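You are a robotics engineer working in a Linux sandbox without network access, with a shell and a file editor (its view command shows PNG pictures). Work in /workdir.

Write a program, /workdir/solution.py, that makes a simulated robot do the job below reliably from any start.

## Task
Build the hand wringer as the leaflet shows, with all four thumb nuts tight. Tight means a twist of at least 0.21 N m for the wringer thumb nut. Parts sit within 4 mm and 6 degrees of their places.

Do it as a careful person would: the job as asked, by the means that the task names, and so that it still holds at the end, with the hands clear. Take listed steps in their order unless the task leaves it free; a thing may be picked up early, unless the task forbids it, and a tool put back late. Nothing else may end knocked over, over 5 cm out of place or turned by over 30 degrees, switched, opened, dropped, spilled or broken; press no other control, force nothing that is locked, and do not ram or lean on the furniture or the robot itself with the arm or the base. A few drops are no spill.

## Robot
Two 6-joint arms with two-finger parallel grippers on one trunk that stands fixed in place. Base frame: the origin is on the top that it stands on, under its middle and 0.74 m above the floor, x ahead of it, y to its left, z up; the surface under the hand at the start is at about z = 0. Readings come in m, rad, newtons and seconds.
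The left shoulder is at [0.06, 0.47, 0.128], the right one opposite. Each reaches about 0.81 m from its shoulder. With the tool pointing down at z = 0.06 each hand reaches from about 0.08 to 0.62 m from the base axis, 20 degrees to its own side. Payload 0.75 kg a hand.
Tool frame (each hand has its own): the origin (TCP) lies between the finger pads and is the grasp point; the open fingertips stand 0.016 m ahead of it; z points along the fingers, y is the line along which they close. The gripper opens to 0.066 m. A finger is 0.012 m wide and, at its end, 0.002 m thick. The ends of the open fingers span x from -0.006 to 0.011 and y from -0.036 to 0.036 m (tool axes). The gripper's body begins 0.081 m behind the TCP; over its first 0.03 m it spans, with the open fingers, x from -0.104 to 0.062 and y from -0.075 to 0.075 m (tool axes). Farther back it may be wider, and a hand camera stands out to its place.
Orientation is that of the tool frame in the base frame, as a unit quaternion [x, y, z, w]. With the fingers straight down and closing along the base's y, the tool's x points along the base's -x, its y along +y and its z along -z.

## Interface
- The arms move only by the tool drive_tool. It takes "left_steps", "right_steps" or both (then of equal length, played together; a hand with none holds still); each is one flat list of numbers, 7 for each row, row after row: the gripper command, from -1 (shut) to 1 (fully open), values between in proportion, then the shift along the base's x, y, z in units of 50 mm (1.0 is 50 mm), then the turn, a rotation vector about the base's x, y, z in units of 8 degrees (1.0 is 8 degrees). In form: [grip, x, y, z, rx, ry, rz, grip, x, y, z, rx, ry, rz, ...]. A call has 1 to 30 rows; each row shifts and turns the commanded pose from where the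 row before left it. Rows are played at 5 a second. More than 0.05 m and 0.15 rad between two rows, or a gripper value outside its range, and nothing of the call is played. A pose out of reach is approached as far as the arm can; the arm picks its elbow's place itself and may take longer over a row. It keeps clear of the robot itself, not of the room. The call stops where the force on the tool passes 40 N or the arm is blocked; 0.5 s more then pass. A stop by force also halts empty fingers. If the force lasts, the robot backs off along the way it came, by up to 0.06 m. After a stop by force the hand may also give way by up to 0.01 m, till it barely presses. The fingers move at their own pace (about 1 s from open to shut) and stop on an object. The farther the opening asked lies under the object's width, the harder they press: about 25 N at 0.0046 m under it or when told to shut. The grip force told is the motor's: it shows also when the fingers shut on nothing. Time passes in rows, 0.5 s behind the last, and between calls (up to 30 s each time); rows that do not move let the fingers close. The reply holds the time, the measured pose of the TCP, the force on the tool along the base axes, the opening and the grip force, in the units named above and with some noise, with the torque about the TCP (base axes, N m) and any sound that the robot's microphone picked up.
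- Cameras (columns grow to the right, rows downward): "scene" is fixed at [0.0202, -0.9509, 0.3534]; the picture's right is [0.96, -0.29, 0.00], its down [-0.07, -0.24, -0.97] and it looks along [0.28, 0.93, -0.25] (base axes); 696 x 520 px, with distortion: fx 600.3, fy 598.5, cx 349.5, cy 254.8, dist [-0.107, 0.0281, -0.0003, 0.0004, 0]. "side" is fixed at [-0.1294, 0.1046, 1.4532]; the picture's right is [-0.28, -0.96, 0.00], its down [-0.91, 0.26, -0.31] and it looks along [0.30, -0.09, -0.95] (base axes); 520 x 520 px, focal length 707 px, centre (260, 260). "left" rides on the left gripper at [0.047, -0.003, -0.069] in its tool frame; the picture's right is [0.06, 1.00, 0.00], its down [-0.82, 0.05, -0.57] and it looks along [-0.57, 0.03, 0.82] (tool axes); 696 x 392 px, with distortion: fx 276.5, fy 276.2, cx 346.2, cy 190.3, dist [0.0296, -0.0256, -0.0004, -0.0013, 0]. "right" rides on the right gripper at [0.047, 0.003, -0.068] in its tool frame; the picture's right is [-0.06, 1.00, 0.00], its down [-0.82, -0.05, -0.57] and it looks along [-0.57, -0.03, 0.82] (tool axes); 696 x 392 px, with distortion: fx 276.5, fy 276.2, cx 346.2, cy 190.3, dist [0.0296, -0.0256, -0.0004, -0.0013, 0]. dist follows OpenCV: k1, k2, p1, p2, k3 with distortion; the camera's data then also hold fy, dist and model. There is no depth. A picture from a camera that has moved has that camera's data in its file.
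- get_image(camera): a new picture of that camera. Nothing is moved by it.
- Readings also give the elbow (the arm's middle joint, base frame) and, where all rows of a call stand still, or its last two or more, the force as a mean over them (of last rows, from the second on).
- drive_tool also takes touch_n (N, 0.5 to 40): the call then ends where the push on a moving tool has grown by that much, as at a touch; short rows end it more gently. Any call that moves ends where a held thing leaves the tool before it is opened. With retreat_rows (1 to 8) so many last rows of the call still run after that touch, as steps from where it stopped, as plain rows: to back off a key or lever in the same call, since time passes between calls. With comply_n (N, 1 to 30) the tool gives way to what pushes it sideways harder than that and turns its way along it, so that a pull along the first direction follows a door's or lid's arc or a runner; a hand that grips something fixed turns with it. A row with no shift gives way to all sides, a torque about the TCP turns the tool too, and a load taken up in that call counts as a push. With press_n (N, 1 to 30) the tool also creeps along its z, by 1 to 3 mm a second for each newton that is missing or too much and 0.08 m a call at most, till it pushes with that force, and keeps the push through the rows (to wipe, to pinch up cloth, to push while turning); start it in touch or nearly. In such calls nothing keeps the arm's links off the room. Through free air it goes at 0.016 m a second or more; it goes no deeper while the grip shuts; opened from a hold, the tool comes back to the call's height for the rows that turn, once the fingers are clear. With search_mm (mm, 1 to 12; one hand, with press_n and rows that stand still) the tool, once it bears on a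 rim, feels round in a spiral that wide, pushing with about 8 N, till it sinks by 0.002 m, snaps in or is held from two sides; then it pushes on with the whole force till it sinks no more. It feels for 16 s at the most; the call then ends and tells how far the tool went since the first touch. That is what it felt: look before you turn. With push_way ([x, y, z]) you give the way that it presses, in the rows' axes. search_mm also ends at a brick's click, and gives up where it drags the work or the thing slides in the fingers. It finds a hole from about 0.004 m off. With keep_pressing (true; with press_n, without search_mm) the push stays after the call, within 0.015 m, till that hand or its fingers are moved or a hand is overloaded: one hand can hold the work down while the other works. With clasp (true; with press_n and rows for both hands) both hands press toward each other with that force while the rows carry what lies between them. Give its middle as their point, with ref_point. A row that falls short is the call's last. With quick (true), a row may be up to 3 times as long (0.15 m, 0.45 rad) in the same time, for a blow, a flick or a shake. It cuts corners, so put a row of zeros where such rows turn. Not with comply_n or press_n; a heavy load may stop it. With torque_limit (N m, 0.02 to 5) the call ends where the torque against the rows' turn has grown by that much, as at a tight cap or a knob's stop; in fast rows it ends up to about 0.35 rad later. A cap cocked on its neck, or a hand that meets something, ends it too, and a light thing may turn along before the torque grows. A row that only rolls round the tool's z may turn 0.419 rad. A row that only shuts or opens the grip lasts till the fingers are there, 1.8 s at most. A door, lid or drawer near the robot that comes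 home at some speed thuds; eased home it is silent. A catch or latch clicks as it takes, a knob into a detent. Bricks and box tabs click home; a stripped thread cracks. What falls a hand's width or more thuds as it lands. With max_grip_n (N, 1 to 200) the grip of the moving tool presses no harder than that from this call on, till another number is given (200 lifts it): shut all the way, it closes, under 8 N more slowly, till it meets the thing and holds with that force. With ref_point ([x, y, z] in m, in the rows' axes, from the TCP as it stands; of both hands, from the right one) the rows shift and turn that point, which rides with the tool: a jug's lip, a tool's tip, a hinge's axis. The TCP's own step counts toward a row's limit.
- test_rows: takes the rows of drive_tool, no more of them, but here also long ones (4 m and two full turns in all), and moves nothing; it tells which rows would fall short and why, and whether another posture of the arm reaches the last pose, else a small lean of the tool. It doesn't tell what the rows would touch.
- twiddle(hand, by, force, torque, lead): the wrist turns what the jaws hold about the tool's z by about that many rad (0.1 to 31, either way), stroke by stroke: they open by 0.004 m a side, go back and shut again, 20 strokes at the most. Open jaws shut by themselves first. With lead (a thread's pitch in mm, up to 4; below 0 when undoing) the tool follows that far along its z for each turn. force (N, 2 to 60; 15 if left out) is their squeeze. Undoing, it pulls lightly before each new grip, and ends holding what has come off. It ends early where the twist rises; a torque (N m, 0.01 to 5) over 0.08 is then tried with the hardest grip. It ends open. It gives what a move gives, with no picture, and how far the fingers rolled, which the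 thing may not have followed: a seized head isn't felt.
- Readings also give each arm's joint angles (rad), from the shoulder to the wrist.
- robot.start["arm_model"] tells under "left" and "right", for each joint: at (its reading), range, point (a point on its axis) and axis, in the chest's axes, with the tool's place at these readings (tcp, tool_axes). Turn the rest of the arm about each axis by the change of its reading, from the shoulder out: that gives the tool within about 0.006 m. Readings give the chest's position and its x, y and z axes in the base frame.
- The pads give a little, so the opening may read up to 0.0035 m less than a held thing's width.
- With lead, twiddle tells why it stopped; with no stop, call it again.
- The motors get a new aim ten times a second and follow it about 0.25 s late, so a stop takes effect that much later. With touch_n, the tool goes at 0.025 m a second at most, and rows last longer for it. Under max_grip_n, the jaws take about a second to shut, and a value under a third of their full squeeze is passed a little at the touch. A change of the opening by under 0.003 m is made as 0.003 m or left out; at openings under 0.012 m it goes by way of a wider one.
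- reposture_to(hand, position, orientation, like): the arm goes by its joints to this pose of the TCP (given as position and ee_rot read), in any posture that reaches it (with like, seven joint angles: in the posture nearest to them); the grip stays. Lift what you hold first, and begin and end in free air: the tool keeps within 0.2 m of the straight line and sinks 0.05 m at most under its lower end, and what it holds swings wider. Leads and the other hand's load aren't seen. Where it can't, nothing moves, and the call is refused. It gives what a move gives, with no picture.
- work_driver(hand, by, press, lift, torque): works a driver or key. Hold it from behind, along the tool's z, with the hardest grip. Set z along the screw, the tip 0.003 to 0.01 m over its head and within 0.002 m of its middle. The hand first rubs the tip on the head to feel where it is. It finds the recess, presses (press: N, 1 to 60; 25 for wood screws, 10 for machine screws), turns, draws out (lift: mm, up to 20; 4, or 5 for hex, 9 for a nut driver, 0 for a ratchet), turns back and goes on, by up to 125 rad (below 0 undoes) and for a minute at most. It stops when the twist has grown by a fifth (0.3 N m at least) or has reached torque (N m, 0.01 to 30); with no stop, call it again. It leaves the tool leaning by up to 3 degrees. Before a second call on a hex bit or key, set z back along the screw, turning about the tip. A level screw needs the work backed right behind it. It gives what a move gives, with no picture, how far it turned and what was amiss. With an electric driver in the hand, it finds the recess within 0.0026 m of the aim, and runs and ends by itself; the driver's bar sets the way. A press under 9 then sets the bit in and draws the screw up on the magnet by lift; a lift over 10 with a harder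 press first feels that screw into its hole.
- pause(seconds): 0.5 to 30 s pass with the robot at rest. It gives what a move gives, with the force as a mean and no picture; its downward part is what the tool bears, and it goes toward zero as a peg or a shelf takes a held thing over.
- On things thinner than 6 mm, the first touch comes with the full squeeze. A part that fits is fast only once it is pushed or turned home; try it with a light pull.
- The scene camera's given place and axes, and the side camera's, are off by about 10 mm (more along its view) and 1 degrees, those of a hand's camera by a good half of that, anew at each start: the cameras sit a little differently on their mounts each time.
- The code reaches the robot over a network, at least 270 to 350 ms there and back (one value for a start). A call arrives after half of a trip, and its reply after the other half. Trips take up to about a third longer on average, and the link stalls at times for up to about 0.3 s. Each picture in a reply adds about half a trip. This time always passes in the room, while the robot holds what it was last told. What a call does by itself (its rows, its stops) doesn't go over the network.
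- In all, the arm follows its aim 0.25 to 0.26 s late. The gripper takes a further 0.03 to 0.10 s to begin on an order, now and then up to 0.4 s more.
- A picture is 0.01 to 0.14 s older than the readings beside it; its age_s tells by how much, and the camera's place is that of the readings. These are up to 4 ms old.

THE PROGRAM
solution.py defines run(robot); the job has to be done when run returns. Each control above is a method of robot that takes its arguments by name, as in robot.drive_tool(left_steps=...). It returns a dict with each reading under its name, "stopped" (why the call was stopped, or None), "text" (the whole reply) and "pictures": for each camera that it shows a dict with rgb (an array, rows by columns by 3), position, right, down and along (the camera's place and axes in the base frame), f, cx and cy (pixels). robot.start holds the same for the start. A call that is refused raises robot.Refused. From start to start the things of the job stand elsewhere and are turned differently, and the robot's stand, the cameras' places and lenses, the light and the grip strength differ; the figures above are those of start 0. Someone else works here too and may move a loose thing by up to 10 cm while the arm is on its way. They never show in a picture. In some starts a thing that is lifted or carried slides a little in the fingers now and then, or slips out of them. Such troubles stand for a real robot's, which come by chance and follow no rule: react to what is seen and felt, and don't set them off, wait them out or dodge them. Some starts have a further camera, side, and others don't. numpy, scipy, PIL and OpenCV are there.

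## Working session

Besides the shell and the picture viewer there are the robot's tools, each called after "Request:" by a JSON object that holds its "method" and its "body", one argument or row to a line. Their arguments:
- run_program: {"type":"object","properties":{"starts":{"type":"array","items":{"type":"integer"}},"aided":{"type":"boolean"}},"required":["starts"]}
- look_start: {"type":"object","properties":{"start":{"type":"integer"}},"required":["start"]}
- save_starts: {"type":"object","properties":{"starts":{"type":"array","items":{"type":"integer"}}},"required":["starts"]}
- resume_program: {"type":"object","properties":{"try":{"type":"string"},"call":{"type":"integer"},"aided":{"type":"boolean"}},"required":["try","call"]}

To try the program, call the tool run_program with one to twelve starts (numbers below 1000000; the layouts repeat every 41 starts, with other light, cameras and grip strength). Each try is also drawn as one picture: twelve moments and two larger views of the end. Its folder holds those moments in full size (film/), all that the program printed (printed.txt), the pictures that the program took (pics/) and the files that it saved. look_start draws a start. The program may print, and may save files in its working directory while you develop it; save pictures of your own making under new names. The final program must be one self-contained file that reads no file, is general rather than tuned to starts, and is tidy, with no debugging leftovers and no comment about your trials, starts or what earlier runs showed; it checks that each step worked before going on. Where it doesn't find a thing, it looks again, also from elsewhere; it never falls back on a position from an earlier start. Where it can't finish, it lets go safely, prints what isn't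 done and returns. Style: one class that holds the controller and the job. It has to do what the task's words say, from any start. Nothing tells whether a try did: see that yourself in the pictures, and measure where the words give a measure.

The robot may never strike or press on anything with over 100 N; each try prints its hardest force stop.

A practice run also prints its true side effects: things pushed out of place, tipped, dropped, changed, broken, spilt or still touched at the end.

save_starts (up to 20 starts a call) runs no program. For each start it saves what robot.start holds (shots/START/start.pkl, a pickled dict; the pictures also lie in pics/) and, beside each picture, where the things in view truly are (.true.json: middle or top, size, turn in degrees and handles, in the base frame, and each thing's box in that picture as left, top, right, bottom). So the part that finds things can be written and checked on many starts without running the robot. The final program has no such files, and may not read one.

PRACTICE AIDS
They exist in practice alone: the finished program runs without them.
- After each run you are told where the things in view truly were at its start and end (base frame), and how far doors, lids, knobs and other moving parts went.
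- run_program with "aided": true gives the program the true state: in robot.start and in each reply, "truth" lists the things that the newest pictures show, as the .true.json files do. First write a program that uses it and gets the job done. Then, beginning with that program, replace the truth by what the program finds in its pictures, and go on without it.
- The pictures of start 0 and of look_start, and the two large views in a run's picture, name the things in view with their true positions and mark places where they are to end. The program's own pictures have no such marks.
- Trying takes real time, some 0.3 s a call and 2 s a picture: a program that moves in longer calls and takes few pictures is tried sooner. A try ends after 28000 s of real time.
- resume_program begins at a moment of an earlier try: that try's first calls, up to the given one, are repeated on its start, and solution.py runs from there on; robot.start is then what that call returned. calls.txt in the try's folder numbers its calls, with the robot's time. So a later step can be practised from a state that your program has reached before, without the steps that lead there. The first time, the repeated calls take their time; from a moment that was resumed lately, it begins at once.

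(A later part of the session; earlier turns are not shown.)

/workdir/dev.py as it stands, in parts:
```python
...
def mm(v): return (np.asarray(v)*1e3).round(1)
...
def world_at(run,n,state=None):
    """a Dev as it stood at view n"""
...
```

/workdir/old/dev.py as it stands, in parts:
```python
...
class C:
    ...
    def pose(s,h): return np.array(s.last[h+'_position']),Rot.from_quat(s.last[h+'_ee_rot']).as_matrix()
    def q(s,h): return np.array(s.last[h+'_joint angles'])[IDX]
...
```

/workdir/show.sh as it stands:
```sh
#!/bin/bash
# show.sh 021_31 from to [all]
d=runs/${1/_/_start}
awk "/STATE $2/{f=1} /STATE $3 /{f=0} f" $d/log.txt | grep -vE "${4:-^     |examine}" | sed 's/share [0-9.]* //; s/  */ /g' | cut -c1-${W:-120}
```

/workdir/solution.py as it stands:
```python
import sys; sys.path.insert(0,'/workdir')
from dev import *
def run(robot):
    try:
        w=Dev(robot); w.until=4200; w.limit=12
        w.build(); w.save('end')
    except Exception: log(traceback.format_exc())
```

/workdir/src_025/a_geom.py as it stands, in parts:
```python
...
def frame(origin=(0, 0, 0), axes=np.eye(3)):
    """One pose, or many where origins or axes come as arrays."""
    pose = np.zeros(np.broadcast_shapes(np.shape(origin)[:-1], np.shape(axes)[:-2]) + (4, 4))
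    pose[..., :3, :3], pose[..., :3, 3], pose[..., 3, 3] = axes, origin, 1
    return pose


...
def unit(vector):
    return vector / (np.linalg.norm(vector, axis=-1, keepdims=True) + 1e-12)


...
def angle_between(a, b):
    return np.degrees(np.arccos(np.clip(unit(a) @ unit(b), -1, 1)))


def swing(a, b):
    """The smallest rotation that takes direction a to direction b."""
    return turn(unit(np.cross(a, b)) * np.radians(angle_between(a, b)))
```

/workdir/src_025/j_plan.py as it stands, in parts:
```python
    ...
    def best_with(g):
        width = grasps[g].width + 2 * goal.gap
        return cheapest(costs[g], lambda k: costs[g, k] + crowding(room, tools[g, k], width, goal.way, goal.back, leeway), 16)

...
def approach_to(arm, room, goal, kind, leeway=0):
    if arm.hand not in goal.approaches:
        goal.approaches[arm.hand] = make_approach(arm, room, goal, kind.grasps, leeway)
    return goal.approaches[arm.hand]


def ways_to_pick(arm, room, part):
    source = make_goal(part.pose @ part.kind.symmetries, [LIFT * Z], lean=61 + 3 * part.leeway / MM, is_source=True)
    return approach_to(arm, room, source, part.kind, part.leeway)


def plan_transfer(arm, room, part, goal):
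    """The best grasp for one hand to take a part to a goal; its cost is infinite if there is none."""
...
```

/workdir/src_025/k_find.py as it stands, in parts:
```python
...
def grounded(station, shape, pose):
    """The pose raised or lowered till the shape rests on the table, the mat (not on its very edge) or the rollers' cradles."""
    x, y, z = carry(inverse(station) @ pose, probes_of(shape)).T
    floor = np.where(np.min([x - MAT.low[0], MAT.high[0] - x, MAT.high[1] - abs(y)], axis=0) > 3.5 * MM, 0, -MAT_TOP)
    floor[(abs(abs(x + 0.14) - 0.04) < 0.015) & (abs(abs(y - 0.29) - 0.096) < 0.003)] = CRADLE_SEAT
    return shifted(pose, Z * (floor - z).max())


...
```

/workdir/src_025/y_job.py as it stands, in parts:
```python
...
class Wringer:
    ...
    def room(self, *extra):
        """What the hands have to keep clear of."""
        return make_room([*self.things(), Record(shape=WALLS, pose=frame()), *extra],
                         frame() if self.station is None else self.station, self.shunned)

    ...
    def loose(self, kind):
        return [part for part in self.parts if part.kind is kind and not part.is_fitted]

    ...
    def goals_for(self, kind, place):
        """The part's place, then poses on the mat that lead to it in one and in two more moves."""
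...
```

Request:
{"method": "run_program", "body": {
  "starts": [64,65,66,67,68,69,70,71,72,73,74,75],
  "aided": true
}}

```text
start 64: the program ran to its end; ended at 2324 s after 829 calls; force stops 0; side effects: none; picture: runs/025_start64/film.png
truly, at the start (base frame, m): drip pan middle [0.21, 0.046, 0.018], turned 147.0 degrees; drive roller middle [0.327, 0.277, 0.05], turned -90.0 degrees; pressure roller middle [0.247, 0.29, 0.05], turned -90.0 degrees; tall bearing block middle [0.292, -0.414, 0.029], turned -101.0 degrees; short bearing block middle [0.414, -0.261, 0.019], turned -177.0 degrees; tall bearing block middle [0.493, -0.316, 0.029], turned -113.0 degrees; short bearing block middle [0.453, -0.412, 0.019], turned 97.0 degrees; wringer yoke middle [0.443, 0.323, 0.019], turned 79.0 degrees; rubber buffer middle [0.316, -0.098, 0.019], turned 161.0 degrees; rubber buffer middle [0.414, -0.19, 0.019], turned -109.0 degrees; rubber buffer middle [0.275, -0.157, 0.019], turned 151.0 degrees; rubber buffer middle [0.37, -0.296, 0.019], turned 91.0 degrees; wringer thumb nut middle [0.326, -0.225, 0.017], turned 121.0 degrees; wringer thumb nut middle [0.32, -0.28, 0.017], turned -85.0 degrees; wringer thumb nut middle [0.196, -0.204, 0.017], turned -151.0 degrees; wringer thumb nut middle [0.358, -0.152, 0.017], turned 48.0 degrees
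truly, at the end (base frame, m): drip pan middle [0.42, 0.002, 0.032], turned 92.0 degrees; drive roller middle [0.42, -0.011, 0.064], turned -87.0 degrees; pressure roller middle [0.42, 0.001, 0.105], turned 92.0 degrees; tall bearing block middle [0.416, 0.101, 0.085], turned -88.0 degrees; short bearing block middle [0.424, -0.096, 0.116], turned -88.0 degrees; tall bearing block middle [0.424, -0.096, 0.085], turned 93.0 degrees; short bearing block middle [0.416, 0.101, 0.116], turned 93.0 degrees; wringer yoke middle [0.419, 0.002, 0.156], turned -88.0 degrees; rubber buffer middle [0.443, 0.101, 0.136], turned 114.0 degrees; rubber buffer middle [0.396, -0.096, 0.136], turned 10.0 degrees; rubber buffer middle [0.387, 0.099, 0.136], turned -131.0 degrees; rubber buffer middle [0.451, -0.094, 0.136], turned -111.0 degrees; wringer thumb nut middle [0.451, -0.094, 0.163], turned -164.0 degrees; wringer thumb nut middle [0.387, 0.099, 0.163], turned 86.0 degrees; wringer thumb nut middle [0.443, 0.102, 0.163], turned -164.0 degrees; wringer thumb nut middle [0.395, -0.096, 0.163], turned 88.0 degrees
The wringer is built and its four thumb nuts are tight.

start 65: the program ran to its end; ended at 2654 s after 969 calls; force stops 0; side effects: none; picture: runs/025_start65/film.png
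truly, at the start (base frame, m): drip pan middle [0.185, -0.1, 0.017], turned 176.0 degrees; drive roller middle [0.327, 0.277, 0.05], turned -90.0 degrees; pressure roller middle [0.247, 0.29, 0.05], turned -90.0 degrees; tall bearing block middle [0.438, -0.436, 0.028], turned 3.0 degrees; short bearing block middle [0.486, -0.233, 0.019], turned -91.0 degrees; tall bearing block middle [0.39, -0.302, 0.029], turned 106.0 degrees; short bearing block middle [0.308, -0.376, 0.019], turned -6.0 degrees; wringer yoke middle [0.447, 0.369, 0.019], turned -81.0 degrees; rubber buffer middle [0.24, -0.409, 0.019], turned -28.0 degrees; rubber buffer middle [0.206, -0.314, 0.019], turned 90.0 degrees; rubber buffer middle [0.361, -0.352, 0.019], turned 58.0 degrees; rubber buffer middle [0.531, -0.364, 0.008], turned -84.0 degrees; wringer thumb nut middle [0.469, -0.169, 0.017], turned -147.0 degrees; wringer thumb nut middle [0.527, -0.32, 0.011], turned 17.0 degrees; wringer thumb nut middle [0.179, -0.188, 0.012], turned -101.0 degrees; wringer thumb nut middle [0.502, -0.44, 0.01], turned -177.0 degrees
truly, at the end (base frame, m): drip pan middle [0.423, 0.002, 0.032], turned 90.0 degrees; drive roller middle [0.424, -0.013, 0.064], turned -90.0 degrees; pressure roller middle [0.424, -0.001, 0.105], turned 90.0 degrees; tall bearing block middle [0.424, -0.098, 0.085], turned 90.0 degrees; short bearing block middle [0.424, 0.099, 0.116], turned 90.0 degrees; tall bearing block middle [0.424, 0.099, 0.085], turned 90.0 degrees; short bearing block middle [0.424, -0.098, 0.116], turned -90.0 degrees; wringer yoke middle [0.424, -0.001, 0.156], turned 90.0 degrees; rubber buffer middle [0.395, 0.098, 0.136], turned -156.0 degrees; rubber buffer middle [0.451, 0.098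, 0.136], turned 67.0 degrees; rubber buffer middle [0.452, -0.098, 0.136], turned -155.0 degrees; rubber buffer middle [0.395, -0.097, 0.136], turned -53.0 degrees; wringer thumb nut middle [0.396, -0.098, 0.163], turned 53.0 degrees; wringer thumb nut middle [0.452, -0.098, 0.163], turned 14.0 degrees; wringer thumb nut middle [0.452, 0.098, 0.163], turned 115.0 degrees; wringer thumb nut middle [0.396, 0.098, 0.163], turned -18.0 degrees
The wringer is built and its four thumb nuts are tight.

start 66: the program ran to its end; ended at 2328 s after 839 calls; force stops 0; side effects: none; picture: runs/025_start66/film.png
truly, at the start (base frame, m): drip pan middle [0.189, 0.018, 0.018], turned -115.0 degrees; drive roller middle [0.327, 0.227, 0.05], turned -90.0 degrees; pressure roller middle [0.247, 0.24, 0.05], turned -90.0 degrees; tall bearing block middle [0.177, -0.324, 0.027], turned 41.0 degrees; short bearing block middle [0.185, -0.214, 0.019], turned -38.0 degrees; tall bearing block middle [0.475, -0.508, 0.01], turned -170.0 degrees; short bearing block middle [0.402, -0.398, 0.019], turned 93.0 degrees; wringer yoke middle [0.498, 0.25, 0.019], turned -174.0 degrees; rubber buffer middle [0.192, -0.466, 0.019], turned 165.0 degrees; rubber buffer middle [0.333, -0.105, 0.019], turned 69.0 degrees; rubber buffer middle [0.267, -0.276, 0.019], turned 6.0 degrees; rubber buffer middle [0.167, -0.152, 0.008], turned 95.0 degrees; wringer thumb nut middle [0.296, 0.031, 0.017], turned -143.0 degrees; wringer thumb nut middle [0.337, -0.476, 0.017], turned -138.0 degrees; wringer thumb nut middle [0.512, -0.376, 0.017], turned -108.0 degrees; wringer thumb nut middle [0.248, -0.449, 0.017], turned -120.0 degrees
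truly, at the end (base frame, m): drip pan middle [0.424, -0.052, 0.032], turned -90.0 degrees; drive roller middle [0.423, -0.064, 0.064], turned -90.0 degrees; pressure roller middle [0.423, -0.052, 0.105], turned 90.0 degrees; tall bearing block middle [0.424, 0.047, 0.085], turned 90.0 degrees; short bearing block middle [0.424, 0.047, 0.116], turned 90.0 degrees; tall bearing block middle [0.423, -0.149, 0.085], turned 90.0 degrees; short bearing block middle [0.423, -0.149, 0.116], turned -90.0 degrees; wringer yoke middle [0.422, -0.052, 0.156], turned 90.0 degrees; rubber buffer middle [0.451, -0.149, 0.136], turned 96.0 degrees; rubber buffer middle [0.451, 0.047, 0.136], turned 23.0 degrees; rubber buffer middle [0.395, 0.047, 0.136], turned 158.0 degrees; rubber buffer middle [0.395, -0.148, 0.136], turned -37.0 degrees; wringer thumb nut middle [0.451, 0.047, 0.163], turned 44.0 degrees; wringer thumb nut middle [0.395, 0.047, 0.163], turned 91.0 degrees; wringer thumb nut middle [0.451, -0.149, 0.163], turned 9.0 degrees; wringer thumb nut middle [0.395, -0.149, 0.163], turned -80.0 degrees
The wringer is built and its four thumb nuts are tight.

start 67: the program ran to its end; ended at 2345 s after 865 calls; force stops 0; side effects: none; picture: runs/025_start67/film.png
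truly, at the start (base frame, m): drip pan middle [0.221, -0.003, 0.018], turned 109.0 degrees; drive roller middle [0.327, 0.277, 0.05], turned -90.0 degrees; pressure roller middle [0.247, 0.29, 0.05], turned -90.0 degrees; tall bearing block middle [0.466, -0.186, 0.029], turned -126.0 degrees; short bearing block middle [0.394, -0.257, 0.019], turned 79.0 degrees; tall bearing block middle [0.35, -0.329, 0.029], turned 23.0 degrees; short bearing block middle [0.18, -0.284, 0.017], turned -36.0 degrees; wringer yoke middle [0.448, 0.28, 0.019], turned -90.0 degrees; rubber buffer middle [0.427, -0.451, 0.008], turned 4.0 degrees; rubber buffer middle [0.413, -0.393, 0.019], turned 158.0 degrees; rubber buffer middle [0.333, -0.08, 0.019], turned -140.0 degrees; rubber buffer middle [0.353, -0.45, 0.008], turned 176.0 degrees; wringer thumb nut middle [0.254, -0.413, 0.017], turned 115.0 degrees; wringer thumb nut middle [0.206, -0.353, 0.017], turned 9.0 degrees; wringer thumb nut middle [0.483, -0.384, 0.017], turned -136.0 degrees; wringer thumb nut middle [0.193, -0.182, 0.017], turned -82.0 degrees
truly, at the end (base frame, m): drip pan middle [0.422, 0.002, 0.032], turned 90.0 degrees; drive roller middle [0.423, -0.014, 0.064], turned -90.0 degrees; pressure roller middle [0.424, -0.001, 0.105], turned 90.0 degrees; tall bearing block middle [0.423, 0.099, 0.085], turned -90.0 degrees; short bearing block middle [0.424, 0.099, 0.116], turned 90.0 degrees; tall bearing block middle [0.424, -0.098, 0.085], turned 90.0 degrees; short bearing block middle [0.424, -0.098, 0.116], turned 90.0 degrees; wringer yoke middle [0.423, 0.0, 0.156], turned -90.0 degrees; rubber buffer middle [0.396, -0.097, 0.136], turned 82.0 degrees; rubber buffer middle [0.395, 0.099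, 0.136], turned -22.0 degrees; rubber buffer middle [0.451, 0.098, 0.136], turned 161.0 degrees; rubber buffer middle [0.451, -0.098, 0.136], turned 171.0 degrees; wringer thumb nut middle [0.396, -0.098, 0.163], turned -99.0 degrees; wringer thumb nut middle [0.452, -0.098, 0.163], turned 151.0 degrees; wringer thumb nut middle [0.395, 0.098, 0.163], turned 165.0 degrees; wringer thumb nut middle [0.451, 0.098, 0.163], turned -105.0 degrees
The wringer is built and its four thumb nuts are tight.

start 68: the program ran to its end; ended at 2218 s after 760 calls; force stops 0; side effects: none; picture: runs/025_start68/film.png
truly, at the start (base frame, m): drip pan middle [0.228, -0.023, 0.018], turned 153.0 degrees; drive roller middle [0.327, 0.277, 0.05], turned -90.0 degrees; pressure roller middle [0.247, 0.29, 0.05], turned -90.0 degrees; tall bearing block middle [0.476, -0.188, 0.029], turned -80.0 degrees; short bearing block middle [0.517, -0.423, 0.019], turned -11.0 degrees; tall bearing block middle [0.412, -0.299, 0.029], turned 46.0 degrees; short bearing block middle [0.341, -0.389, 0.019], turned -50.0 degrees; wringer yoke middle [0.486, 0.372, 0.019], turned 68.0 degrees; rubber buffer middle [0.516, -0.291, 0.019], turned -46.0 degrees; rubber buffer middle [0.313, -0.147, 0.019], turned 139.0 degrees; rubber buffer middle [0.198, -0.365, 0.019], turned -126.0 degrees; rubber buffer middle [0.453, -0.401, 0.019], turned -98.0 degrees; wringer thumb nut middle [0.178, -0.186, 0.011], turned -168.0 degrees; wringer thumb nut middle [0.338, -0.235, 0.017], turned -45.0 degrees; wringer thumb nut middle [0.365, -0.156, 0.017], turned -116.0 degrees; wringer thumb nut middle [0.282, -0.289, 0.017], turned -52.0 degrees
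truly, at the end (base frame, m): drip pan middle [0.421, 0.002, 0.032], turned 90.0 degrees; drive roller middle [0.424, -0.014, 0.064], turned -90.0 degrees; pressure roller middle [0.424, -0.001, 0.105], turned 90.0 degrees; tall bearing block middle [0.423, -0.098, 0.085], turned -90.0 degrees; short bearing block middle [0.424, 0.099, 0.116], turned -90.0 degrees; tall bearing block middle [0.424, 0.099, 0.085], turned 90.0 degrees; short bearing block middle [0.423, -0.098, 0.116], turned 90.0 degrees; wringer yoke middle [0.423, 0.001, 0.156], turned 90.0 degrees; rubber buffer middle [0.395, -0.097, 0.136], turned -61.0 degrees; rubber buffer middle [0.451, 0.099, 0.136], turned 96.0 degrees; rubber buffer middle [0.451, -0.098, 0.136], turned 22.0 degrees; rubber buffer middle [0.395, 0.099, 0.136], turned 69.0 degrees; wringer thumb nut middle [0.451, 0.098, 0.163], turned 42.0 degrees; wringer thumb nut middle [0.451, -0.098, 0.163], turned 67.0 degrees; wringer thumb nut middle [0.395, -0.098, 0.163], turned 104.0 degrees; wringer thumb nut middle [0.395, 0.098, 0.163], turned 158.0 degrees
The wringer is built and its four thumb nuts are tight.

start 69: the program ran to its end; ended at 2236 s after 781 calls; force stops 0; side effects: none; picture: runs/025_start69/film.png
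truly, at the start (base frame, m): drip pan middle [0.228, 0.061, 0.018], turned 89.0 degrees; drive roller middle [0.327, 0.277, 0.05], turned -90.0 degrees; pressure roller middle [0.247, 0.29, 0.05], turned -90.0 degrees; tall bearing block middle [0.449, -0.226, 0.029], turned 20.0 degrees; short bearing block middle [0.258, -0.391, 0.019], turned 0.0 degrees; tall bearing block middle [0.364, -0.37, 0.029], turned 174.0 degrees; short bearing block middle [0.522, -0.411, 0.018], turned 110.0 degrees; wringer yoke middle [0.455, 0.364, 0.019], turned 111.0 degrees; rubber buffer middle [0.19, -0.195, 0.019], turned -16.0 degrees; rubber buffer middle [0.509, -0.302, 0.019], turned 20.0 degrees; rubber buffer middle [0.42, -0.404, 0.019], turned -166.0 degrees; rubber buffer middle [0.373, -0.252, 0.019], turned 61.0 degrees; wringer thumb nut middle [0.413, -0.351, 0.017], turned -99.0 degrees; wringer thumb nut middle [0.226, -0.267, 0.017], turned 11.0 degrees; wringer thumb nut middle [0.314, -0.158, 0.017], turned 116.0 degrees; wringer thumb nut middle [0.191, -0.335, 0.017], turned -4.0 degrees
truly, at the end (base frame, m): drip pan middle [0.426, -0.001, 0.034], turned 90.0 degrees; drive roller middle [0.424, -0.013, 0.064], turned -90.0 degrees; pressure roller middle [0.423, -0.001, 0.105], turned 90.0 degrees; tall bearing block middle [0.424, -0.099, 0.085], turned -90.0 degrees; short bearing block middle [0.424, 0.098, 0.116], turned -90.0 degrees; tall bearing block middle [0.424, 0.098, 0.085], turned 90.0 degrees; short bearing block middle [0.424, -0.099, 0.116], turned 90.0 degrees; wringer yoke middle [0.424, -0.001, 0.156], turned -90.0 degrees; rubber buffer middle [0.452, 0.097, 0.136], turned -21.0 degrees; rubber buffer middle [0.395,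 -0.098, 0.136], turned 21.0 degrees; rubber buffer middle [0.396, 0.098, 0.136], turned 96.0 degrees; rubber buffer middle [0.451, -0.098, 0.136], turned -158.0 degrees; wringer thumb nut middle [0.395, -0.098, 0.163], turned 166.0 degrees; wringer thumb nut middle [0.396, 0.098, 0.163], turned -164.0 degrees; wringer thumb nut middle [0.452, 0.098, 0.163], turned 45.0 degrees; wringer thumb nut middle [0.451, -0.098, 0.163], turned -156.0 degrees
The wringer is built and its four thumb nuts are tight.

start 70: the program ran to its end; ended at 2397 s after 837 calls; force stops 0; side effects: none; picture: runs/025_start70/film.png
truly, at the start (base frame, m): drip pan middle [0.263, 0.0, 0.018], turned -90.0 degrees; drive roller middle [0.327, 0.277, 0.05], turned -90.0 degrees; pressure roller middle [0.247, 0.29, 0.05], turned -90.0 degrees; tall bearing block middle [0.451, -0.241, 0.029], turned -123.0 degrees; short bearing block middle [0.405, -0.434, 0.018], turned 1.0 degrees; tall bearing block middle [0.552, -0.337, 0.01], turned -123.0 degrees; short bearing block middle [0.222, -0.427, 0.019], turned 147.0 degrees; wringer yoke middle [0.514, 0.333, 0.019], turned -15.0 degrees; rubber buffer middle [0.231, 0.124, 0.019], turned 158.0 degrees; rubber buffer middle [0.295, -0.125, 0.019], turned -153.0 degrees; rubber buffer middle [0.368, -0.381, 0.019], turned -64.0 degrees; rubber buffer middle [0.297, -0.176, 0.019], turned -1.0 degrees; wringer thumb nut middle [0.22, -0.143, 0.017], turned -104.0 degrees; wringer thumb nut middle [0.199, -0.219, 0.017], turned 178.0 degrees; wringer thumb nut middle [0.38, -0.278, 0.017], turned -115.0 degrees; wringer thumb nut middle [0.18, -0.281, 0.012], turned 5.0 degrees
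truly, at the end (base frame, m): drip pan middle [0.422, 0.0, 0.032], turned -90.0 degrees; drive roller middle [0.424, -0.014, 0.064], turned -90.0 degrees; pressure roller middle [0.423, -0.001, 0.105], turned 90.0 degrees; tall bearing block middle [0.424, 0.098, 0.085], turned -90.0 degrees; short bearing block middle [0.423, 0.097, 0.116], turned 90.0 degrees; tall bearing block middle [0.423, -0.099, 0.085], turned 90.0 degrees; short bearing block middle [0.423, -0.099, 0.116], turned -90.0 degrees; wringer yoke middle [0.423, 0.0, 0.156], turned -90.0 degrees; rubber buffer middle [0.451, 0.097, 0.136], turned -20.0 degrees; rubber buffer middle [0.395, 0.098, 0.136], turned -82.0 degrees; rubber buffer middle [0.395, -0.098, 0.136], turned 105.0 degrees; rubber buffer middle [0.451, -0.099, 0.136], turned 109.0 degrees; wringer thumb nut middle [0.452, 0.098, 0.163], turned -11.0 degrees; wringer thumb nut middle [0.451, -0.098, 0.163], turned -123.0 degrees; wringer thumb nut middle [0.395, -0.098, 0.163], turned -11.0 degrees; wringer thumb nut middle [0.396, 0.098, 0.163], turned -112.0 degrees
The wringer is built and its four thumb nuts are tight.

start 71: the program ran to its end; ended at 1427 s after 656 calls; force stops 0; side effects: none; picture: runs/025_start71/film.png
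truly, at the start (base frame, m): drip pan middle [0.241, -0.111, 0.018], turned -178.0 degrees; drive roller middle [0.327, 0.277, 0.05], turned -90.0 degrees; pressure roller middle [0.247, 0.29, 0.05], turned -90.0 degrees; tall bearing block middle [0.331, -0.419, 0.029], turned -89.0 degrees; short bearing block middle [0.291, 0.019, 0.019], turned -156.0 degrees; tall bearing block middle [0.385, -0.146, 0.029], turned 92.0 degrees; short bearing block middle [0.438, -0.365, 0.019], turned -90.0 degrees; wringer yoke middle [0.523, 0.299, 0.019], turned 170.0 degrees; rubber buffer middle [0.505, -0.302, 0.019], turned 57.0 degrees; rubber buffer middle [0.538, -0.356, 0.008], turned -81.0 degrees; rubber buffer middle [0.317, -0.276, 0.019], turned 83.0 degrees; rubber buffer middle [0.22, -0.24, 0.019], turned -107.0 degrees; wringer thumb nut middle [0.486, -0.213, 0.017], turned -135.0 degrees; wringer thumb nut middle [0.181, 0.028, 0.013], turned -158.0 degrees; wringer thumb nut middle [0.391, -0.296, 0.017], turned -106.0 degrees; wringer thumb nut middle [0.27, -0.258, 0.017], turned -92.0 degrees
truly, at the end (base frame, m): drip pan middle [0.422, -0.001, 0.032], turned -90.0 degrees; drive roller middle [0.424, -0.014, 0.064], turned -90.0 degrees; pressure roller middle [0.424, -0.001, 0.105], turned 90.0 degrees; tall bearing block middle [0.424, -0.098, 0.085], turned 90.0 degrees; short bearing block middle [0.424, 0.098, 0.116], turned -90.0 degrees; tall bearing block middle [0.424, 0.098, 0.085], turned 90.0 degrees; short bearing block middle [0.424, -0.098, 0.116], turned 90.0 degrees; wringer yoke middle [0.524, 0.299, 0.019], turned 170.0 degrees; rubber buffer middle [0.451, -0.098, 0.136], turned 157.0 degrees; rubber buffer middle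 [0.233, -0.057, 0.017], turned -30.0 degrees; rubber buffer middle [0.396, 0.098, 0.136], turned 11.0 degrees; rubber buffer middle [0.451, 0.098, 0.136], turned -127.0 degrees; wringer thumb nut middle [0.486, -0.213, 0.017], turned -135.0 degrees; wringer thumb nut middle [0.181, 0.028, 0.012], turned -158.0 degrees; wringer thumb nut middle [0.391, -0.296, 0.017], turned -106.0 degrees; wringer thumb nut middle [0.27, -0.258, 0.017], turned -92.0 degrees
Not done: rubber buffer: 1 not fitted; yoke: 1 not fitted; thumb nut: 4 not fitted; thumb nut: 4 not shown to be tight

start 72: the program ran to its end; ended at 2328 s after 838 calls; force stops 0; side effects: none; picture: runs/025_start72/film.png
truly, at the start (base frame, m): drip pan middle [0.189, 0.063, 0.018], turned -93.0 degrees; drive roller middle [0.327, 0.277, 0.05], turned -90.0 degrees; pressure roller middle [0.247, 0.29, 0.05], turned -90.0 degrees; tall bearing block middle [0.319, -0.12, 0.029], turned 169.0 degrees; short bearing block middle [0.426, -0.313, 0.019], turned 180.0 degrees; tall bearing block middle [0.269, -0.397, 0.029], turned -173.0 degrees; short bearing block middle [0.177, -0.321, 0.017], turned -30.0 degrees; wringer yoke middle [0.494, 0.327, 0.019], turned 25.0 degrees; rubber buffer middle [0.2, -0.234, 0.019], turned 12.0 degrees; rubber buffer middle [0.383, -0.413, 0.019], turned -156.0 degrees; rubber buffer middle [0.499, -0.454, 0.008], turned 170.0 degrees; rubber buffer middle [0.512, -0.375, 0.019], turned -77.0 degrees; wringer thumb nut middle [0.18, -0.059, 0.012], turned -87.0 degrees; wringer thumb nut middle [0.249, -0.113, 0.017], turned -152.0 degrees; wringer thumb nut middle [0.445, -0.156, 0.017], turned -65.0 degrees; wringer thumb nut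 middle [0.345, -0.213, 0.017], turned 174.0 degrees
truly, at the end (base frame, m): drip pan middle [0.423, 0.0, 0.032], turned -90.0 degrees; drive roller middle [0.424, -0.013, 0.064], turned -90.0 degrees; pressure roller middle [0.425, 0.0, 0.105], turned 90.0 degrees; tall bearing block middle [0.424, 0.099, 0.085], turned -90.0 degrees; short bearing block middle [0.424, 0.099, 0.116], turned 90.0 degrees; tall bearing block middle [0.424, -0.097, 0.085], turned -90.0 degrees; short bearing block middle [0.424, -0.097, 0.116], turned 90.0 degrees; wringer yoke middle [0.423, 0.001, 0.156], turned 90.0 degrees; rubber buffer middle [0.395, -0.097, 0.136], turned 99.0 degrees; rubber buffer middle [0.451, 0.099, 0.136], turned 112.0 degrees; rubber buffer middle [0.451, -0.097, 0.136], turned -145.0 degrees; rubber buffer middle [0.396, 0.098, 0.136], turned 90.0 degrees; wringer thumb nut middle [0.395, 0.098, 0.163], turned 95.0 degrees; wringer thumb nut middle [0.451, 0.098, 0.163], turned -73.0 degrees; wringer thumb nut middle [0.395, -0.098, 0.163], turned 124.0 degrees; wringer thumb nut middle [0.451, -0.098, 0.163], turned 54.0 degrees
The wringer is built and its four thumb nuts are tight.

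start 73: the program ran to its end; ended at 2343 s after 803 calls; force stops 0; side effects: none; picture: runs/025_start73/film.png
truly, at the start (base frame, m): drip pan middle [0.234, 0.015, 0.018], turned 99.0 degrees; drive roller middle [0.327, 0.277, 0.05], turned -90.0 degrees; pressure roller middle [0.247, 0.29, 0.05], turned -90.0 degrees; tall bearing block middle [0.391, -0.386, 0.029], turned 132.0 degrees; short bearing block middle [0.477, -0.339, 0.019], turned 15.0 degrees; tall bearing block middle [0.5, -0.442, 0.028], turned 15.0 degrees; short bearing block middle [0.292, -0.413, 0.019], turned 92.0 degrees; wringer yoke middle [0.476, 0.356, 0.019], turned -94.0 degrees; rubber buffer middle [0.406, -0.321, 0.019], turned -83.0 degrees; rubber buffer middle [0.194, -0.197, 0.019], turned 124.0 degrees; rubber buffer middle [0.228, -0.452, 0.008], turned 0.0 degrees; rubber buffer middle [0.34, -0.155, 0.019], turned 142.0 degrees; wringer thumb nut middle [0.345, -0.27, 0.017], turned -179.0 degrees; wringer thumb nut middle [0.44, -0.153, 0.017], turned -85.0 degrees; wringer thumb nut middle [0.269, -0.323, 0.017], turned 1.0 degrees; wringer thumb nut middle [0.181, -0.425, 0.012], turned -100.0 degrees
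truly, at the end (base frame, m): drip pan middle [0.423, -0.002, 0.032], turned 90.0 degrees; drive roller middle [0.423, -0.014, 0.064], turned -90.0 degrees; pressure roller middle [0.423, 0.0, 0.105], turned 90.0 degrees; tall bearing block middle [0.423, 0.098, 0.085], turned 90.0 degrees; short bearing block middle [0.423, -0.098, 0.116], turned 90.0 degrees; tall bearing block middle [0.423, -0.099, 0.085], turned 90.0 degrees; short bearing block middle [0.423, 0.098, 0.116], turned 90.0 degrees; wringer yoke middle [0.422, 0.001, 0.156], turned -90.0 degrees; rubber buffer middle [0.45, -0.098, 0.136], turned 162.0 degrees; rubber buffer middle [0.395, 0.098, 0.136], turned -130.0 degrees; rubber buffer middle [0.394, -0.098, 0.136], turned -38.0 degrees; rubber buffer middle [0.451, 0.098, 0.136], turned 93.0 degrees; wringer thumb nut middle [0.395, 0.098, 0.163], turned 23.0 degrees; wringer thumb nut middle [0.45, -0.098, 0.163], turned 158.0 degrees; wringer thumb nut middle [0.451, 0.098, 0.163], turned -58.0 degrees; wringer thumb nut middle [0.394, -0.098, 0.163], turned 91.0 degrees
The wringer is built and its four thumb nuts are tight.

start 74: the program ran to its end; ended at 2511 s after 894 calls; force stops 0; side effects: none; picture: runs/025_start74/film.png
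truly, at the start (base frame, m): drip pan middle [0.226, 0.032, 0.018], turned 49.0 degrees; drive roller middle [0.327, 0.277, 0.05], turned -90.0 degrees; pressure roller middle [0.247, 0.29, 0.05], turned -90.0 degrees; tall bearing block middle [0.451, -0.213, 0.029], turned -78.0 degrees; short bearing block middle [0.438, -0.255, 0.019], turned -90.0 degrees; tall bearing block middle [0.511, -0.419, 0.029], turned -127.0 degrees; short bearing block middle [0.397, -0.376, 0.019], turned -156.0 degrees; wringer yoke middle [0.498, 0.341, 0.019], turned -64.0 degrees; rubber buffer middle [0.541, -0.257, 0.008], turned -90.0 degrees; rubber buffer middle [0.365, -0.294, 0.019], turned 56.0 degrees; rubber buffer middle [0.329, -0.141, 0.019], turned 172.0 degrees; rubber buffer middle [0.275, -0.115, 0.019], turned 72.0 degrees; wringer thumb nut middle [0.301, -0.411, 0.017], turned 0.0 degrees; wringer thumb nut middle [0.525, -0.355, 0.012], turned 99.0 degrees; wringer thumb nut middle [0.232, -0.438, 0.012], turned -128.0 degrees; wringer thumb nut middle [0.25, -0.331, 0.017], turned -157.0 degrees
truly, at the end (base frame, m): drip pan middle [0.422, 0.001, 0.032], turned 90.0 degrees; drive roller middle [0.423, -0.013, 0.064], turned -90.0 degrees; pressure roller middle [0.423, 0.0, 0.105], turned 90.0 degrees; tall bearing block middle [0.423, 0.099, 0.085], turned -90.0 degrees; short bearing block middle [0.423, 0.099, 0.116], turned -90.0 degrees; tall bearing block middle [0.422, -0.098, 0.085], turned 90.0 degrees; short bearing block middle [0.423, -0.098, 0.116], turned 90.0 degrees; wringer yoke middle [0.422, 0.001, 0.156], turned -90.0 degrees; rubber buffer middle [0.394, -0.097, 0.136], turned -7.0 degrees; rubber buffer middle [0.45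, -0.097, 0.136], turned -83.0 degrees; rubber buffer middle [0.394, 0.099, 0.136], turned -143.0 degrees; rubber buffer middle [0.45, 0.099, 0.136], turned 176.0 degrees; wringer thumb nut middle [0.45, -0.097, 0.163], turned 154.0 degrees; wringer thumb nut middle [0.394, 0.099, 0.163], turned -161.0 degrees; wringer thumb nut middle [0.45, 0.099, 0.163], turned 32.0 degrees; wringer thumb nut middle [0.394, -0.097, 0.163], turned 81.0 degrees
The wringer is built and its four thumb nuts are tight.

start 75: the program ran to its end; ended at 2357 s after 841 calls; force stops 0; side effects: none; picture: runs/025_start75/film.png
truly, at the start (base frame, m): drip pan middle [0.195, 0.022, 0.018], turned 22.0 degrees; drive roller middle [0.327, 0.277, 0.05], turned -90.0 degrees; pressure roller middle [0.247, 0.29, 0.05], turned -90.0 degrees; tall bearing block middle [0.384, -0.438, 0.028], turned 154.0 degrees; short bearing block middle [0.4, -0.287, 0.019], turned -107.0 degrees; tall bearing block middle [0.272, -0.135, 0.029], turned 98.0 degrees; short bearing block middle [0.477, -0.395, 0.019], turned -109.0 degrees; wringer yoke middle [0.518, 0.383, 0.019], turned 135.0 degrees; rubber buffer middle [0.217, -0.381, 0.019], turned 30.0 degrees; rubber buffer middle [0.271, -0.387, 0.019], turned -3.0 degrees; rubber buffer middle [0.359, -0.365, 0.019], turned -131.0 degrees; rubber buffer middle [0.505, -0.208, 0.019], turned -148.0 degrees; wringer thumb nut middle [0.173, -0.12, 0.014], turned -87.0 degrees; wringer thumb nut middle [0.252, -0.209, 0.017], turned -23.0 degrees; wringer thumb nut middle [0.301, -0.314, 0.017], turned 119.0 degrees; wringer thumb nut middle [0.192, -0.295, 0.017], turned -50.0 degrees
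truly, at the end (base frame, m): drip pan middle [0.424, -0.002, 0.032], turned 90.0 degrees; drive roller middle [0.424, -0.014, 0.064], turned -90.0 degrees; pressure roller middle [0.425, 0.0, 0.105], turned 90.0 degrees; tall bearing block middle [0.424, 0.099, 0.085], turned 90.0 degrees; short bearing block middle [0.424, 0.099, 0.116], turned -90.0 degrees; tall bearing block middle [0.424, -0.098, 0.085], turned 90.0 degrees; short bearing block middle [0.424, -0.098, 0.116], turned 90.0 degrees; wringer yoke middle [0.424, 0.0, 0.156], turned 90.0 degrees; rubber buffer middle [0.452, -0.099, 0.136], turned -158.0 degrees; rubber buffer middle [0.451, 0.098, 0.136], turned -144.0 degrees; rubber buffer middle [0.396, 0.098, 0.136], turned 143.0 degrees; rubber buffer middle [0.395, -0.098, 0.136], turned 67.0 degrees; wringer thumb nut middle [0.396, -0.098, 0.163], turned 153.0 degrees; wringer thumb nut middle [0.452, 0.098, 0.163], turned -66.0 degrees; wringer thumb nut middle [0.452, -0.098, 0.163], turned -89.0 degrees; wringer thumb nut middle [0.396, 0.098, 0.163], turned 141.0 degrees
The wringer is built and its four thumb nuts are tight.
```

```bash
cd /workdir && ./show.sh 025_71 rubber3 end 'err|view|crept|File|~~|return|Trace|open [1-9]' | cut -c1-130 | head -75
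```

```text
STATE rubber3 call 424 t 991 cpu 105
 plan rubber buffer right cost 6.20 [ 537.1 -355.9 9.3] up [ 0.99 -0. 0.12] lean 7 w18 cpu 1.5
 examine v119 rubber buffer True 0.81 [-0.7 0.2 0.6] [ 0.3 -2.5 -0.2]
 r open 0.0 -> w15.7 f3.6
 grip v120r 0.68 [ 0.1 -0.1 0.2] [-0. -1.3 -0.1] T[ 1.6 0.2 -1.4] t90
 relay to [233.7 -86.9 17.8] up [1. 0. 0.] lean 1
 grip v121r 0.66 [-0. -0. 0.1] [ 0. -0.4 -0.3] T[-0.4 -0.4 0.1] t87
 examine v122 rubber buffer True 0.82 [ 0.4 0.7 -0.7] [-5.7 3.3 -0.9]
 plan rubber buffer right cost 6.25 [234.6 -86. 17.2] up [0.99 0. 0.11] lean 6 w18 cpu 1.7
 examine v123 rubber buffer True 0.85 [-0.5 -0.3 1.1] [ 1.8 -1.1 0.2]
 r open 0.0 -> w15.7 f5.1
 grip v124r 0.65 [ 0. -0.1 1.7] [ 0. -1.2 -0.4] T[ 0.1 -0.7 0.3] t90
 relay to [274.4 2.8 17.8] up [1. 0. 0.] lean 1
 grip v125r 0.68 same T[-1.2 -0.9 0.7] t87
 examine v126 rubber buffer True 0.76 [-0.4 0.2 -0.2] [-5.6 3.2 -0.4]
 plan rubber buffer right cost 6.21 [273.3 4. 17.6] up [ 0.99 -0. 0.11] lean 6 w18 cpu 2.0
 examine v127 rubber buffer True 0.85 [0.3 0.1 0.6] [ 1.2 -0.6 0.9]
 r open 0.0 -> w15.4 f5.3
 grip v128r 0.68 [-0.3 -0.2 1.9] [ 0. -2.4 -0.3] T[-1. -0.8 1.1] t90
 relay to [234. -56.9 17.8] up [1. 0. 0.] lean 3
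 grip v129r 0.67 same T[-0.5 -0.6 1.3] t87
 examine v130 rubber buffer True 0.82 [-0.4 -0. -0.5] [-5. 2.8 -1.1]
 plan rubber buffer right cost 6.19 [232.4 -56.9 17.4] up [0.99 0. 0.11] lean 6 w18 cpu 1.8
 examine v131 rubber buffer True 0.81 [-0.2 -0. 0.9] [ 0.8 -0.4 0.5]
 r open 0.0 -> w15.7 f3.5
 grip v132r 0.67 [-0.5 -0.1 1.1] [ 0. -3.2 -0.1] T[-0.4 -0.1 0.3] t90
 relay to [ 273.5 -117.2 17.8] up [1. 0. 0.] lean 4
 grip v133r 0.67 same T[ 0.1 -0.3 -0.1] t88
 examine v134 rubber buffer True 0.80 [ 0.3 0.3 -0.3] [-5.5 3.2 -0.6]
 plan rubber buffer right cost 6.19 [ 273.7 -116.8 17.5] up [ 0.99 -0. 0.1 ] lean 6 w18 cpu 2.2
 examine v135 rubber buffer True 0.82 [-0.4 -0.2 0.7] [ 1.1 -0.6 -0. ]
 r open 0.0 -> w15.7 f4.9
 grip v136r 0.60 [-0.5 -0. 0.7] [ 0. -3.3 -0.4] T[ 0.3 -0.5 0.2] t90
 relay to [234. -56.9 17.8] up [1. 0. 0.] lean 4
 grip v137r 0.61 same T[-0.4 0.1 0.4] t89
 examine v138 rubber buffer True 0.81 [-0.1 0.3 -0. ] [-4.4 2.5 -0.8]
 plan rubber buffer right cost 6.14 [233.7 -57.1 17.8] up [1. 0. 0.09] lean 5 w18 cpu 2.1
 examine v139 rubber buffer True 0.84 [-0.1 -0.2 0.2] [-0.2 0.2 0.8]
 r open 0.0 -> w15.7 f2.8
 grip v140r 0.68 [-0.3 -0.1 0.9] [-0. -2.8 -0.2] T[-0.4 -0.4 0.8] t90
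 relay to [ 273.5 -117.2 17.8] up [1. 0. 0.] lean 2
 grip v141r 0.68 [-0.1 -0.1 0. ] [ 0. 0.3 -0.3] T[-0.3 0.1 0.4] t87
 examine v142 rubber buffer True 0.80 [-0.1 0.5 -0.5] [-4.7 2.7 -1. ]
 plan rubber buffer right cost 6.21 [ 273.6 -117.4 17.4] up [ 1. -0. 0.1] lean 6 w18 cpu 1.9
 examine v143 rubber buffer True 0.85 [-0.5 -0.3 1.1] [ 0.2 -0.1 0.2]
 r open 0.0 -> w15.7 f5.3
 grip v144r 0.68 [-0.4 -0.1 1.2] [ 0. -2.6 -0.2] T[ 0.2 -0.4 -0.2] t90
 relay to [234. -56.9 17.8] up [1. 0. 0.] lean 3
 grip v145r 0.65 [ 0.1 0. -0. ] [ 0. -0.3 -0.3] T[-0.4 -0.4 0.8] t87
 examine v146 rubber buffer True 0.82 [ 0.2 0.5 -0.6] [-5.2 3. -0.9]
 plan rubber buffer right cost 6.21 [234.2 -55.7 17.2] up [ 0.99 -0. 0.1 ] lean 6 w18 cpu 1.6
 examine v147 rubber buffer True 0.84 [-0.3 -0.3 0.9] [ 0.7 -0.4 -0.2]
 r open 0.0 -> w15.4 f4.5
 grip v148r 0.69 [-0.3 -0.2 1.2] [-0. -2.2 -0.2] T[-0.7 -0.9 0.8] t90
 relay to [ 273.5 -117.2 17.8] up [1. 0. 0.] lean 2
 grip v149r 0.65 [ 0. -0. 0.1] [ 0. -0.1 -0.4] T[-0.1 -0.8 -0. ] t87
 examine v150 rubber buffer True 0.80 [ 0. 0. -0.2] [-4.8 2.8 -0.4]
 plan rubber buffer right cost 6.18 [ 273.3 -118.1 17.6] up [ 0.99 -0. 0.1 ] lean 6 w18 cpu 1.9
 examine v151 rubber buffer True 0.85 [-0.4 -0.2 0.7] [ 0.5 -0.3 -0. ]
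 r open 0.0 -> w15.7 f2.8
 grip v152r 0.65 [-0.4 -0.1 0.5] [ 0. -3. -0.3] T[-0.1 0. -0.5] t90
 relay to [234. -56.9 17.8] up [1. 0. 0.] lean 3
 grip v153r 0.62 [0. 0.1 0. ] [-0. -0.7 0.2] T[-0.3 0.2 0. ] t88
 examine v154 rubber buffer True 0.79 [-0.2 0.1 -0.1] [-5.4 3.1 -0.7]
 plan rubber buffer right cost 6.15 [233.7 -56.9 17.7] up [ 0.99 -0. 0.1 ] lean 6 w18 cpu 1.8
 examine v155 rubber buffer True 0.81 [-0. 0.3 0.4] [ 0.9 -0.5 -0.1]
 r open 0.0 -> w15.7 f4.5
 grip v156r 0.64 [-0.3 -0.1 1.4] [-0. -2.2 -0.3] T[-0.3 -0.7 0.2] t90
 relay to [ 273.5 -117.2 17.8] up [1. 0. 0.] lean 2
 grip v157r 0.60 [ 0. -0.1 -0. ] [ 0. -0.1 -0.4] T[-0.2 -0.4 -0.1] t87
 examine v158 rubber buffer True 0.79 [-0.2 0.5 -0.4] [-5.3 3.1 -1.4]
 plan rubber buffer right cost 6.20 [ 273. -116.5 17.4] up [0.99 0. 0.1 ] lean 6 w18 cpu 2.0
 examine v159 rubber buffer True 0.87 [-0.2 -0.2 0.9] [ 0.4 -0.2 0.5]
 r open 0.0 -> w15.4 f5.1
 grip v160r 0.68 [-0.3 -0.2 1.2] [ 0. -2.4 -0.1] T[ 0.1 -0.4 -0.1] t90
```

```bash
cd /workdir && cat > /tmp/n6.py <<'E'
import sys; sys.path.insert(0,'/workdir')
from dev import *
w,A,v=world_at('025_71',127)
p=w.loose(BUFFER)[0]
print(mm(p.pose[:3,3]),p.pose[:3,2].round(2),'tilt',angle_between(p.pose[:3,2],Z))
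print([(q.kind.name,mm(q.pose[:3,3]).round()) for q in w.parts if not q.is_fitted])
goals=list(w.goals_for(BUFFER,BUFFER.places[3])); room=w.room()
for lev in (0,1):
  if lev: p.pose=grounded(w.station,p.shape,frame(p.pose[:3,3],swing(p.pose[:3,2],unit(p.pose[:3,2]*(1,1,0)))@p.pose[:3,:3]))
  for i,g in enumerate(goals):
    print(lev,i,[(a.hand,round(plan_transfer(a,room,p,g).cost,2)) for a in w.arms])
g=goals[1]
P=g.poses[::48]; C=g.costs[::48]
for x,c in zip(P,C):
    if c<4.5: print(mm(x[:2,3]).round(),x[:3,2].round(2),round(c,2),end='; ')
print()
for a in w.arms:
    pl=approach_to(a,room,goals[0],BUFFER)
    print(a.hand,[(round(np.degrees(np.arctan2(G.pose[0,2],-G.pose[2,2]))),round(G.cost,1),round(float(pl.best_with(k)[0]),1)) for k,G in enumerate(BUFFER.grasps) if G.pose[1,1]>0 and G.cost<.2 and pl.best_with(k)[0]<99])
    pk=ways_to_pick(a,room,p)
    print(' pick',[(round(np.degrees(np.arctan2(G.pose[0,2],-G.pose[2,2]))),round(G.cost,1),round(float(pk.best_with(k)[0]),1)) for k,G in enumerate(BUFFER.grasps) if G.pose[1,1]>0 and pk.best_with(k)[0]<99])
E
python /tmp/n6.py; rm -f log.txt fits.pkl
```

```text
[273.3   4.   17.6] [-0.5  -0.86  0.11] tilt 83.56594965595693
[('yoke', array([522., 299.,  19.])), ('thumb nut', array([183.,  32.,  13.])), ('thumb nut', array([ 273., -256.,   16.])), ('thumb nut', array([ 488., -211.,   16.])), ('thumb nut', array([ 389., -292.,   17.])), ('rubber buffer', array([273.,   4.,  18.]))]
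0 0 [('left', inf), ('right', inf)]
0 1 [('left', np.float64(3.85)), ('right', np.float64(3.71))]
0 2 [('left', np.float64(3.91)), ('right', np.float64(3.83))]
0 3 [('left', np.float64(4.28)), ('right', np.float64(4.2))]
1 0 [('left', inf), ('right', inf)]
1 1 [('left', np.float64(3.73)), ('right', np.float64(3.67))]
1 2 [('left', np.float64(3.8)), ('right', np.float64(3.79))]
1 3 [('left', np.float64(4.16)), ('right', np.float64(4.15))]
[234. -57.] [0. 0. 1.] 0.55; [234. -57.] [-1.  0.  0.] 3.01; [234. -57.] [-0.87 -0.5   0.  ] 3.02; [234. -57.] [-0.5  -0.87  0.  ] 3.01; [234. -57.] [-0. -1.  0.] 3.72; [234. -57.] [ 0.87 -0.5   0.  ] 3.0; [275.  93.] [0. 0. 1.] 0.69; [275.  93.] [-1.  0.  0.] 3.03; [275.  93.] [-0.87 -0.5   0.  ] 3.04; [275.  93.] [-0.5  -0.87  0.  ] 3.03; [275.  93.] [-0. -1.  0.] 3.06; [275.  93.] [ 0.87 -0.5   0.  ] 3.05; [ 273. -147.] [0. 0. 1.] 0.55; [ 273. -147.] [-0.5  -0.87  0.  ] 3.03; [ 273. -147.] [-0. -1.  0.] 3.07; [ 273. -147.] [ 0.5  -0.87  0.  ] 3.51; [ 273. -147.] [ 0.87 -0.5   0.  ] 2.98; [314. -58.] [0. 0. 1.] 0.63; [314. -58.] [-1.  0.  0.] 3.09; [314. -58.] [-0.5  -0.87  0.  ] 3.09; [314. -58.] [-0. -1.  0.] 3.16; [314. -58.] [ 0.87 -0.5   0.  ] 3.08; [235. 123.] [0. 0. 1.] 0.82; [235. 123.] [-1.  0.  0.] 3.04; [235. 123.] [-0.87 -0.5   0.  ] 3.05; [235. 123.] [-0.5  -0.87  0.  ] 3.04; [235. 123.] [-0. -1.  0.] 3.1; [235. 123.] [ 0.87 -0.5   0.  ] 3.04; 
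left [(-38, np.float64(0.1), 1.7), (-45, np.float64(0.1), 1.3)]
 pick [(-60, np.float64(0.5), 1.2), (60, np.float64(0.3), 0.7), (60, np.float64(0.5), 0.4), (-75, np.float64(0.3), 0.7), (-75, np.float64(0.5), 0.5), (75, np.float64(0.1), 0.8), (75, np.float64(0.3), 0.4), (75, np.float64(0.5), 0.2), (-90, np.float64(0.1), 0.4), (-90, np.float64(0.3), 0.2), (-90, np.float64(0.5), 0.2)]
right [(0, np.float64(0.1), 0.4), (-7, np.float64(0.1), 0.3), (7, np.float64(0.1), 0.4), (-15, np.float64(0.1), 0.3), (15, np.float64(0.1), 0.5), (-23, np.float64(0.1), 0.4), (23, np.float64(0.1), 1.1), (-30, np.float64(0.1), 0.5), (30, np.float64(0.1), 3.7), (-38, np.float64(0.1), 0.8), (38, np.float64(0.1), 4.5), (-45, np.float64(0.1), 1.0), (45, np.float64(0.1), 4.9)]
 pick [(-60, np.float64(0.5), 1.3), (60, np.float64(0.3), 1.3), (60, np.float64(0.5), 1.0), (-75, np.float64(0.3), 0.7), (-75, np.float64(0.5), 0.4), (75, np.float64(0.1), 2.0), (75, np.float64(0.3), 1.6), (75, np.float64(0.5), 1.4), (-90, np.float64(0.1), 0.4), (-90, np.float64(0.3), 0.2), (-90, np.float64(0.5), 0.2)]
```

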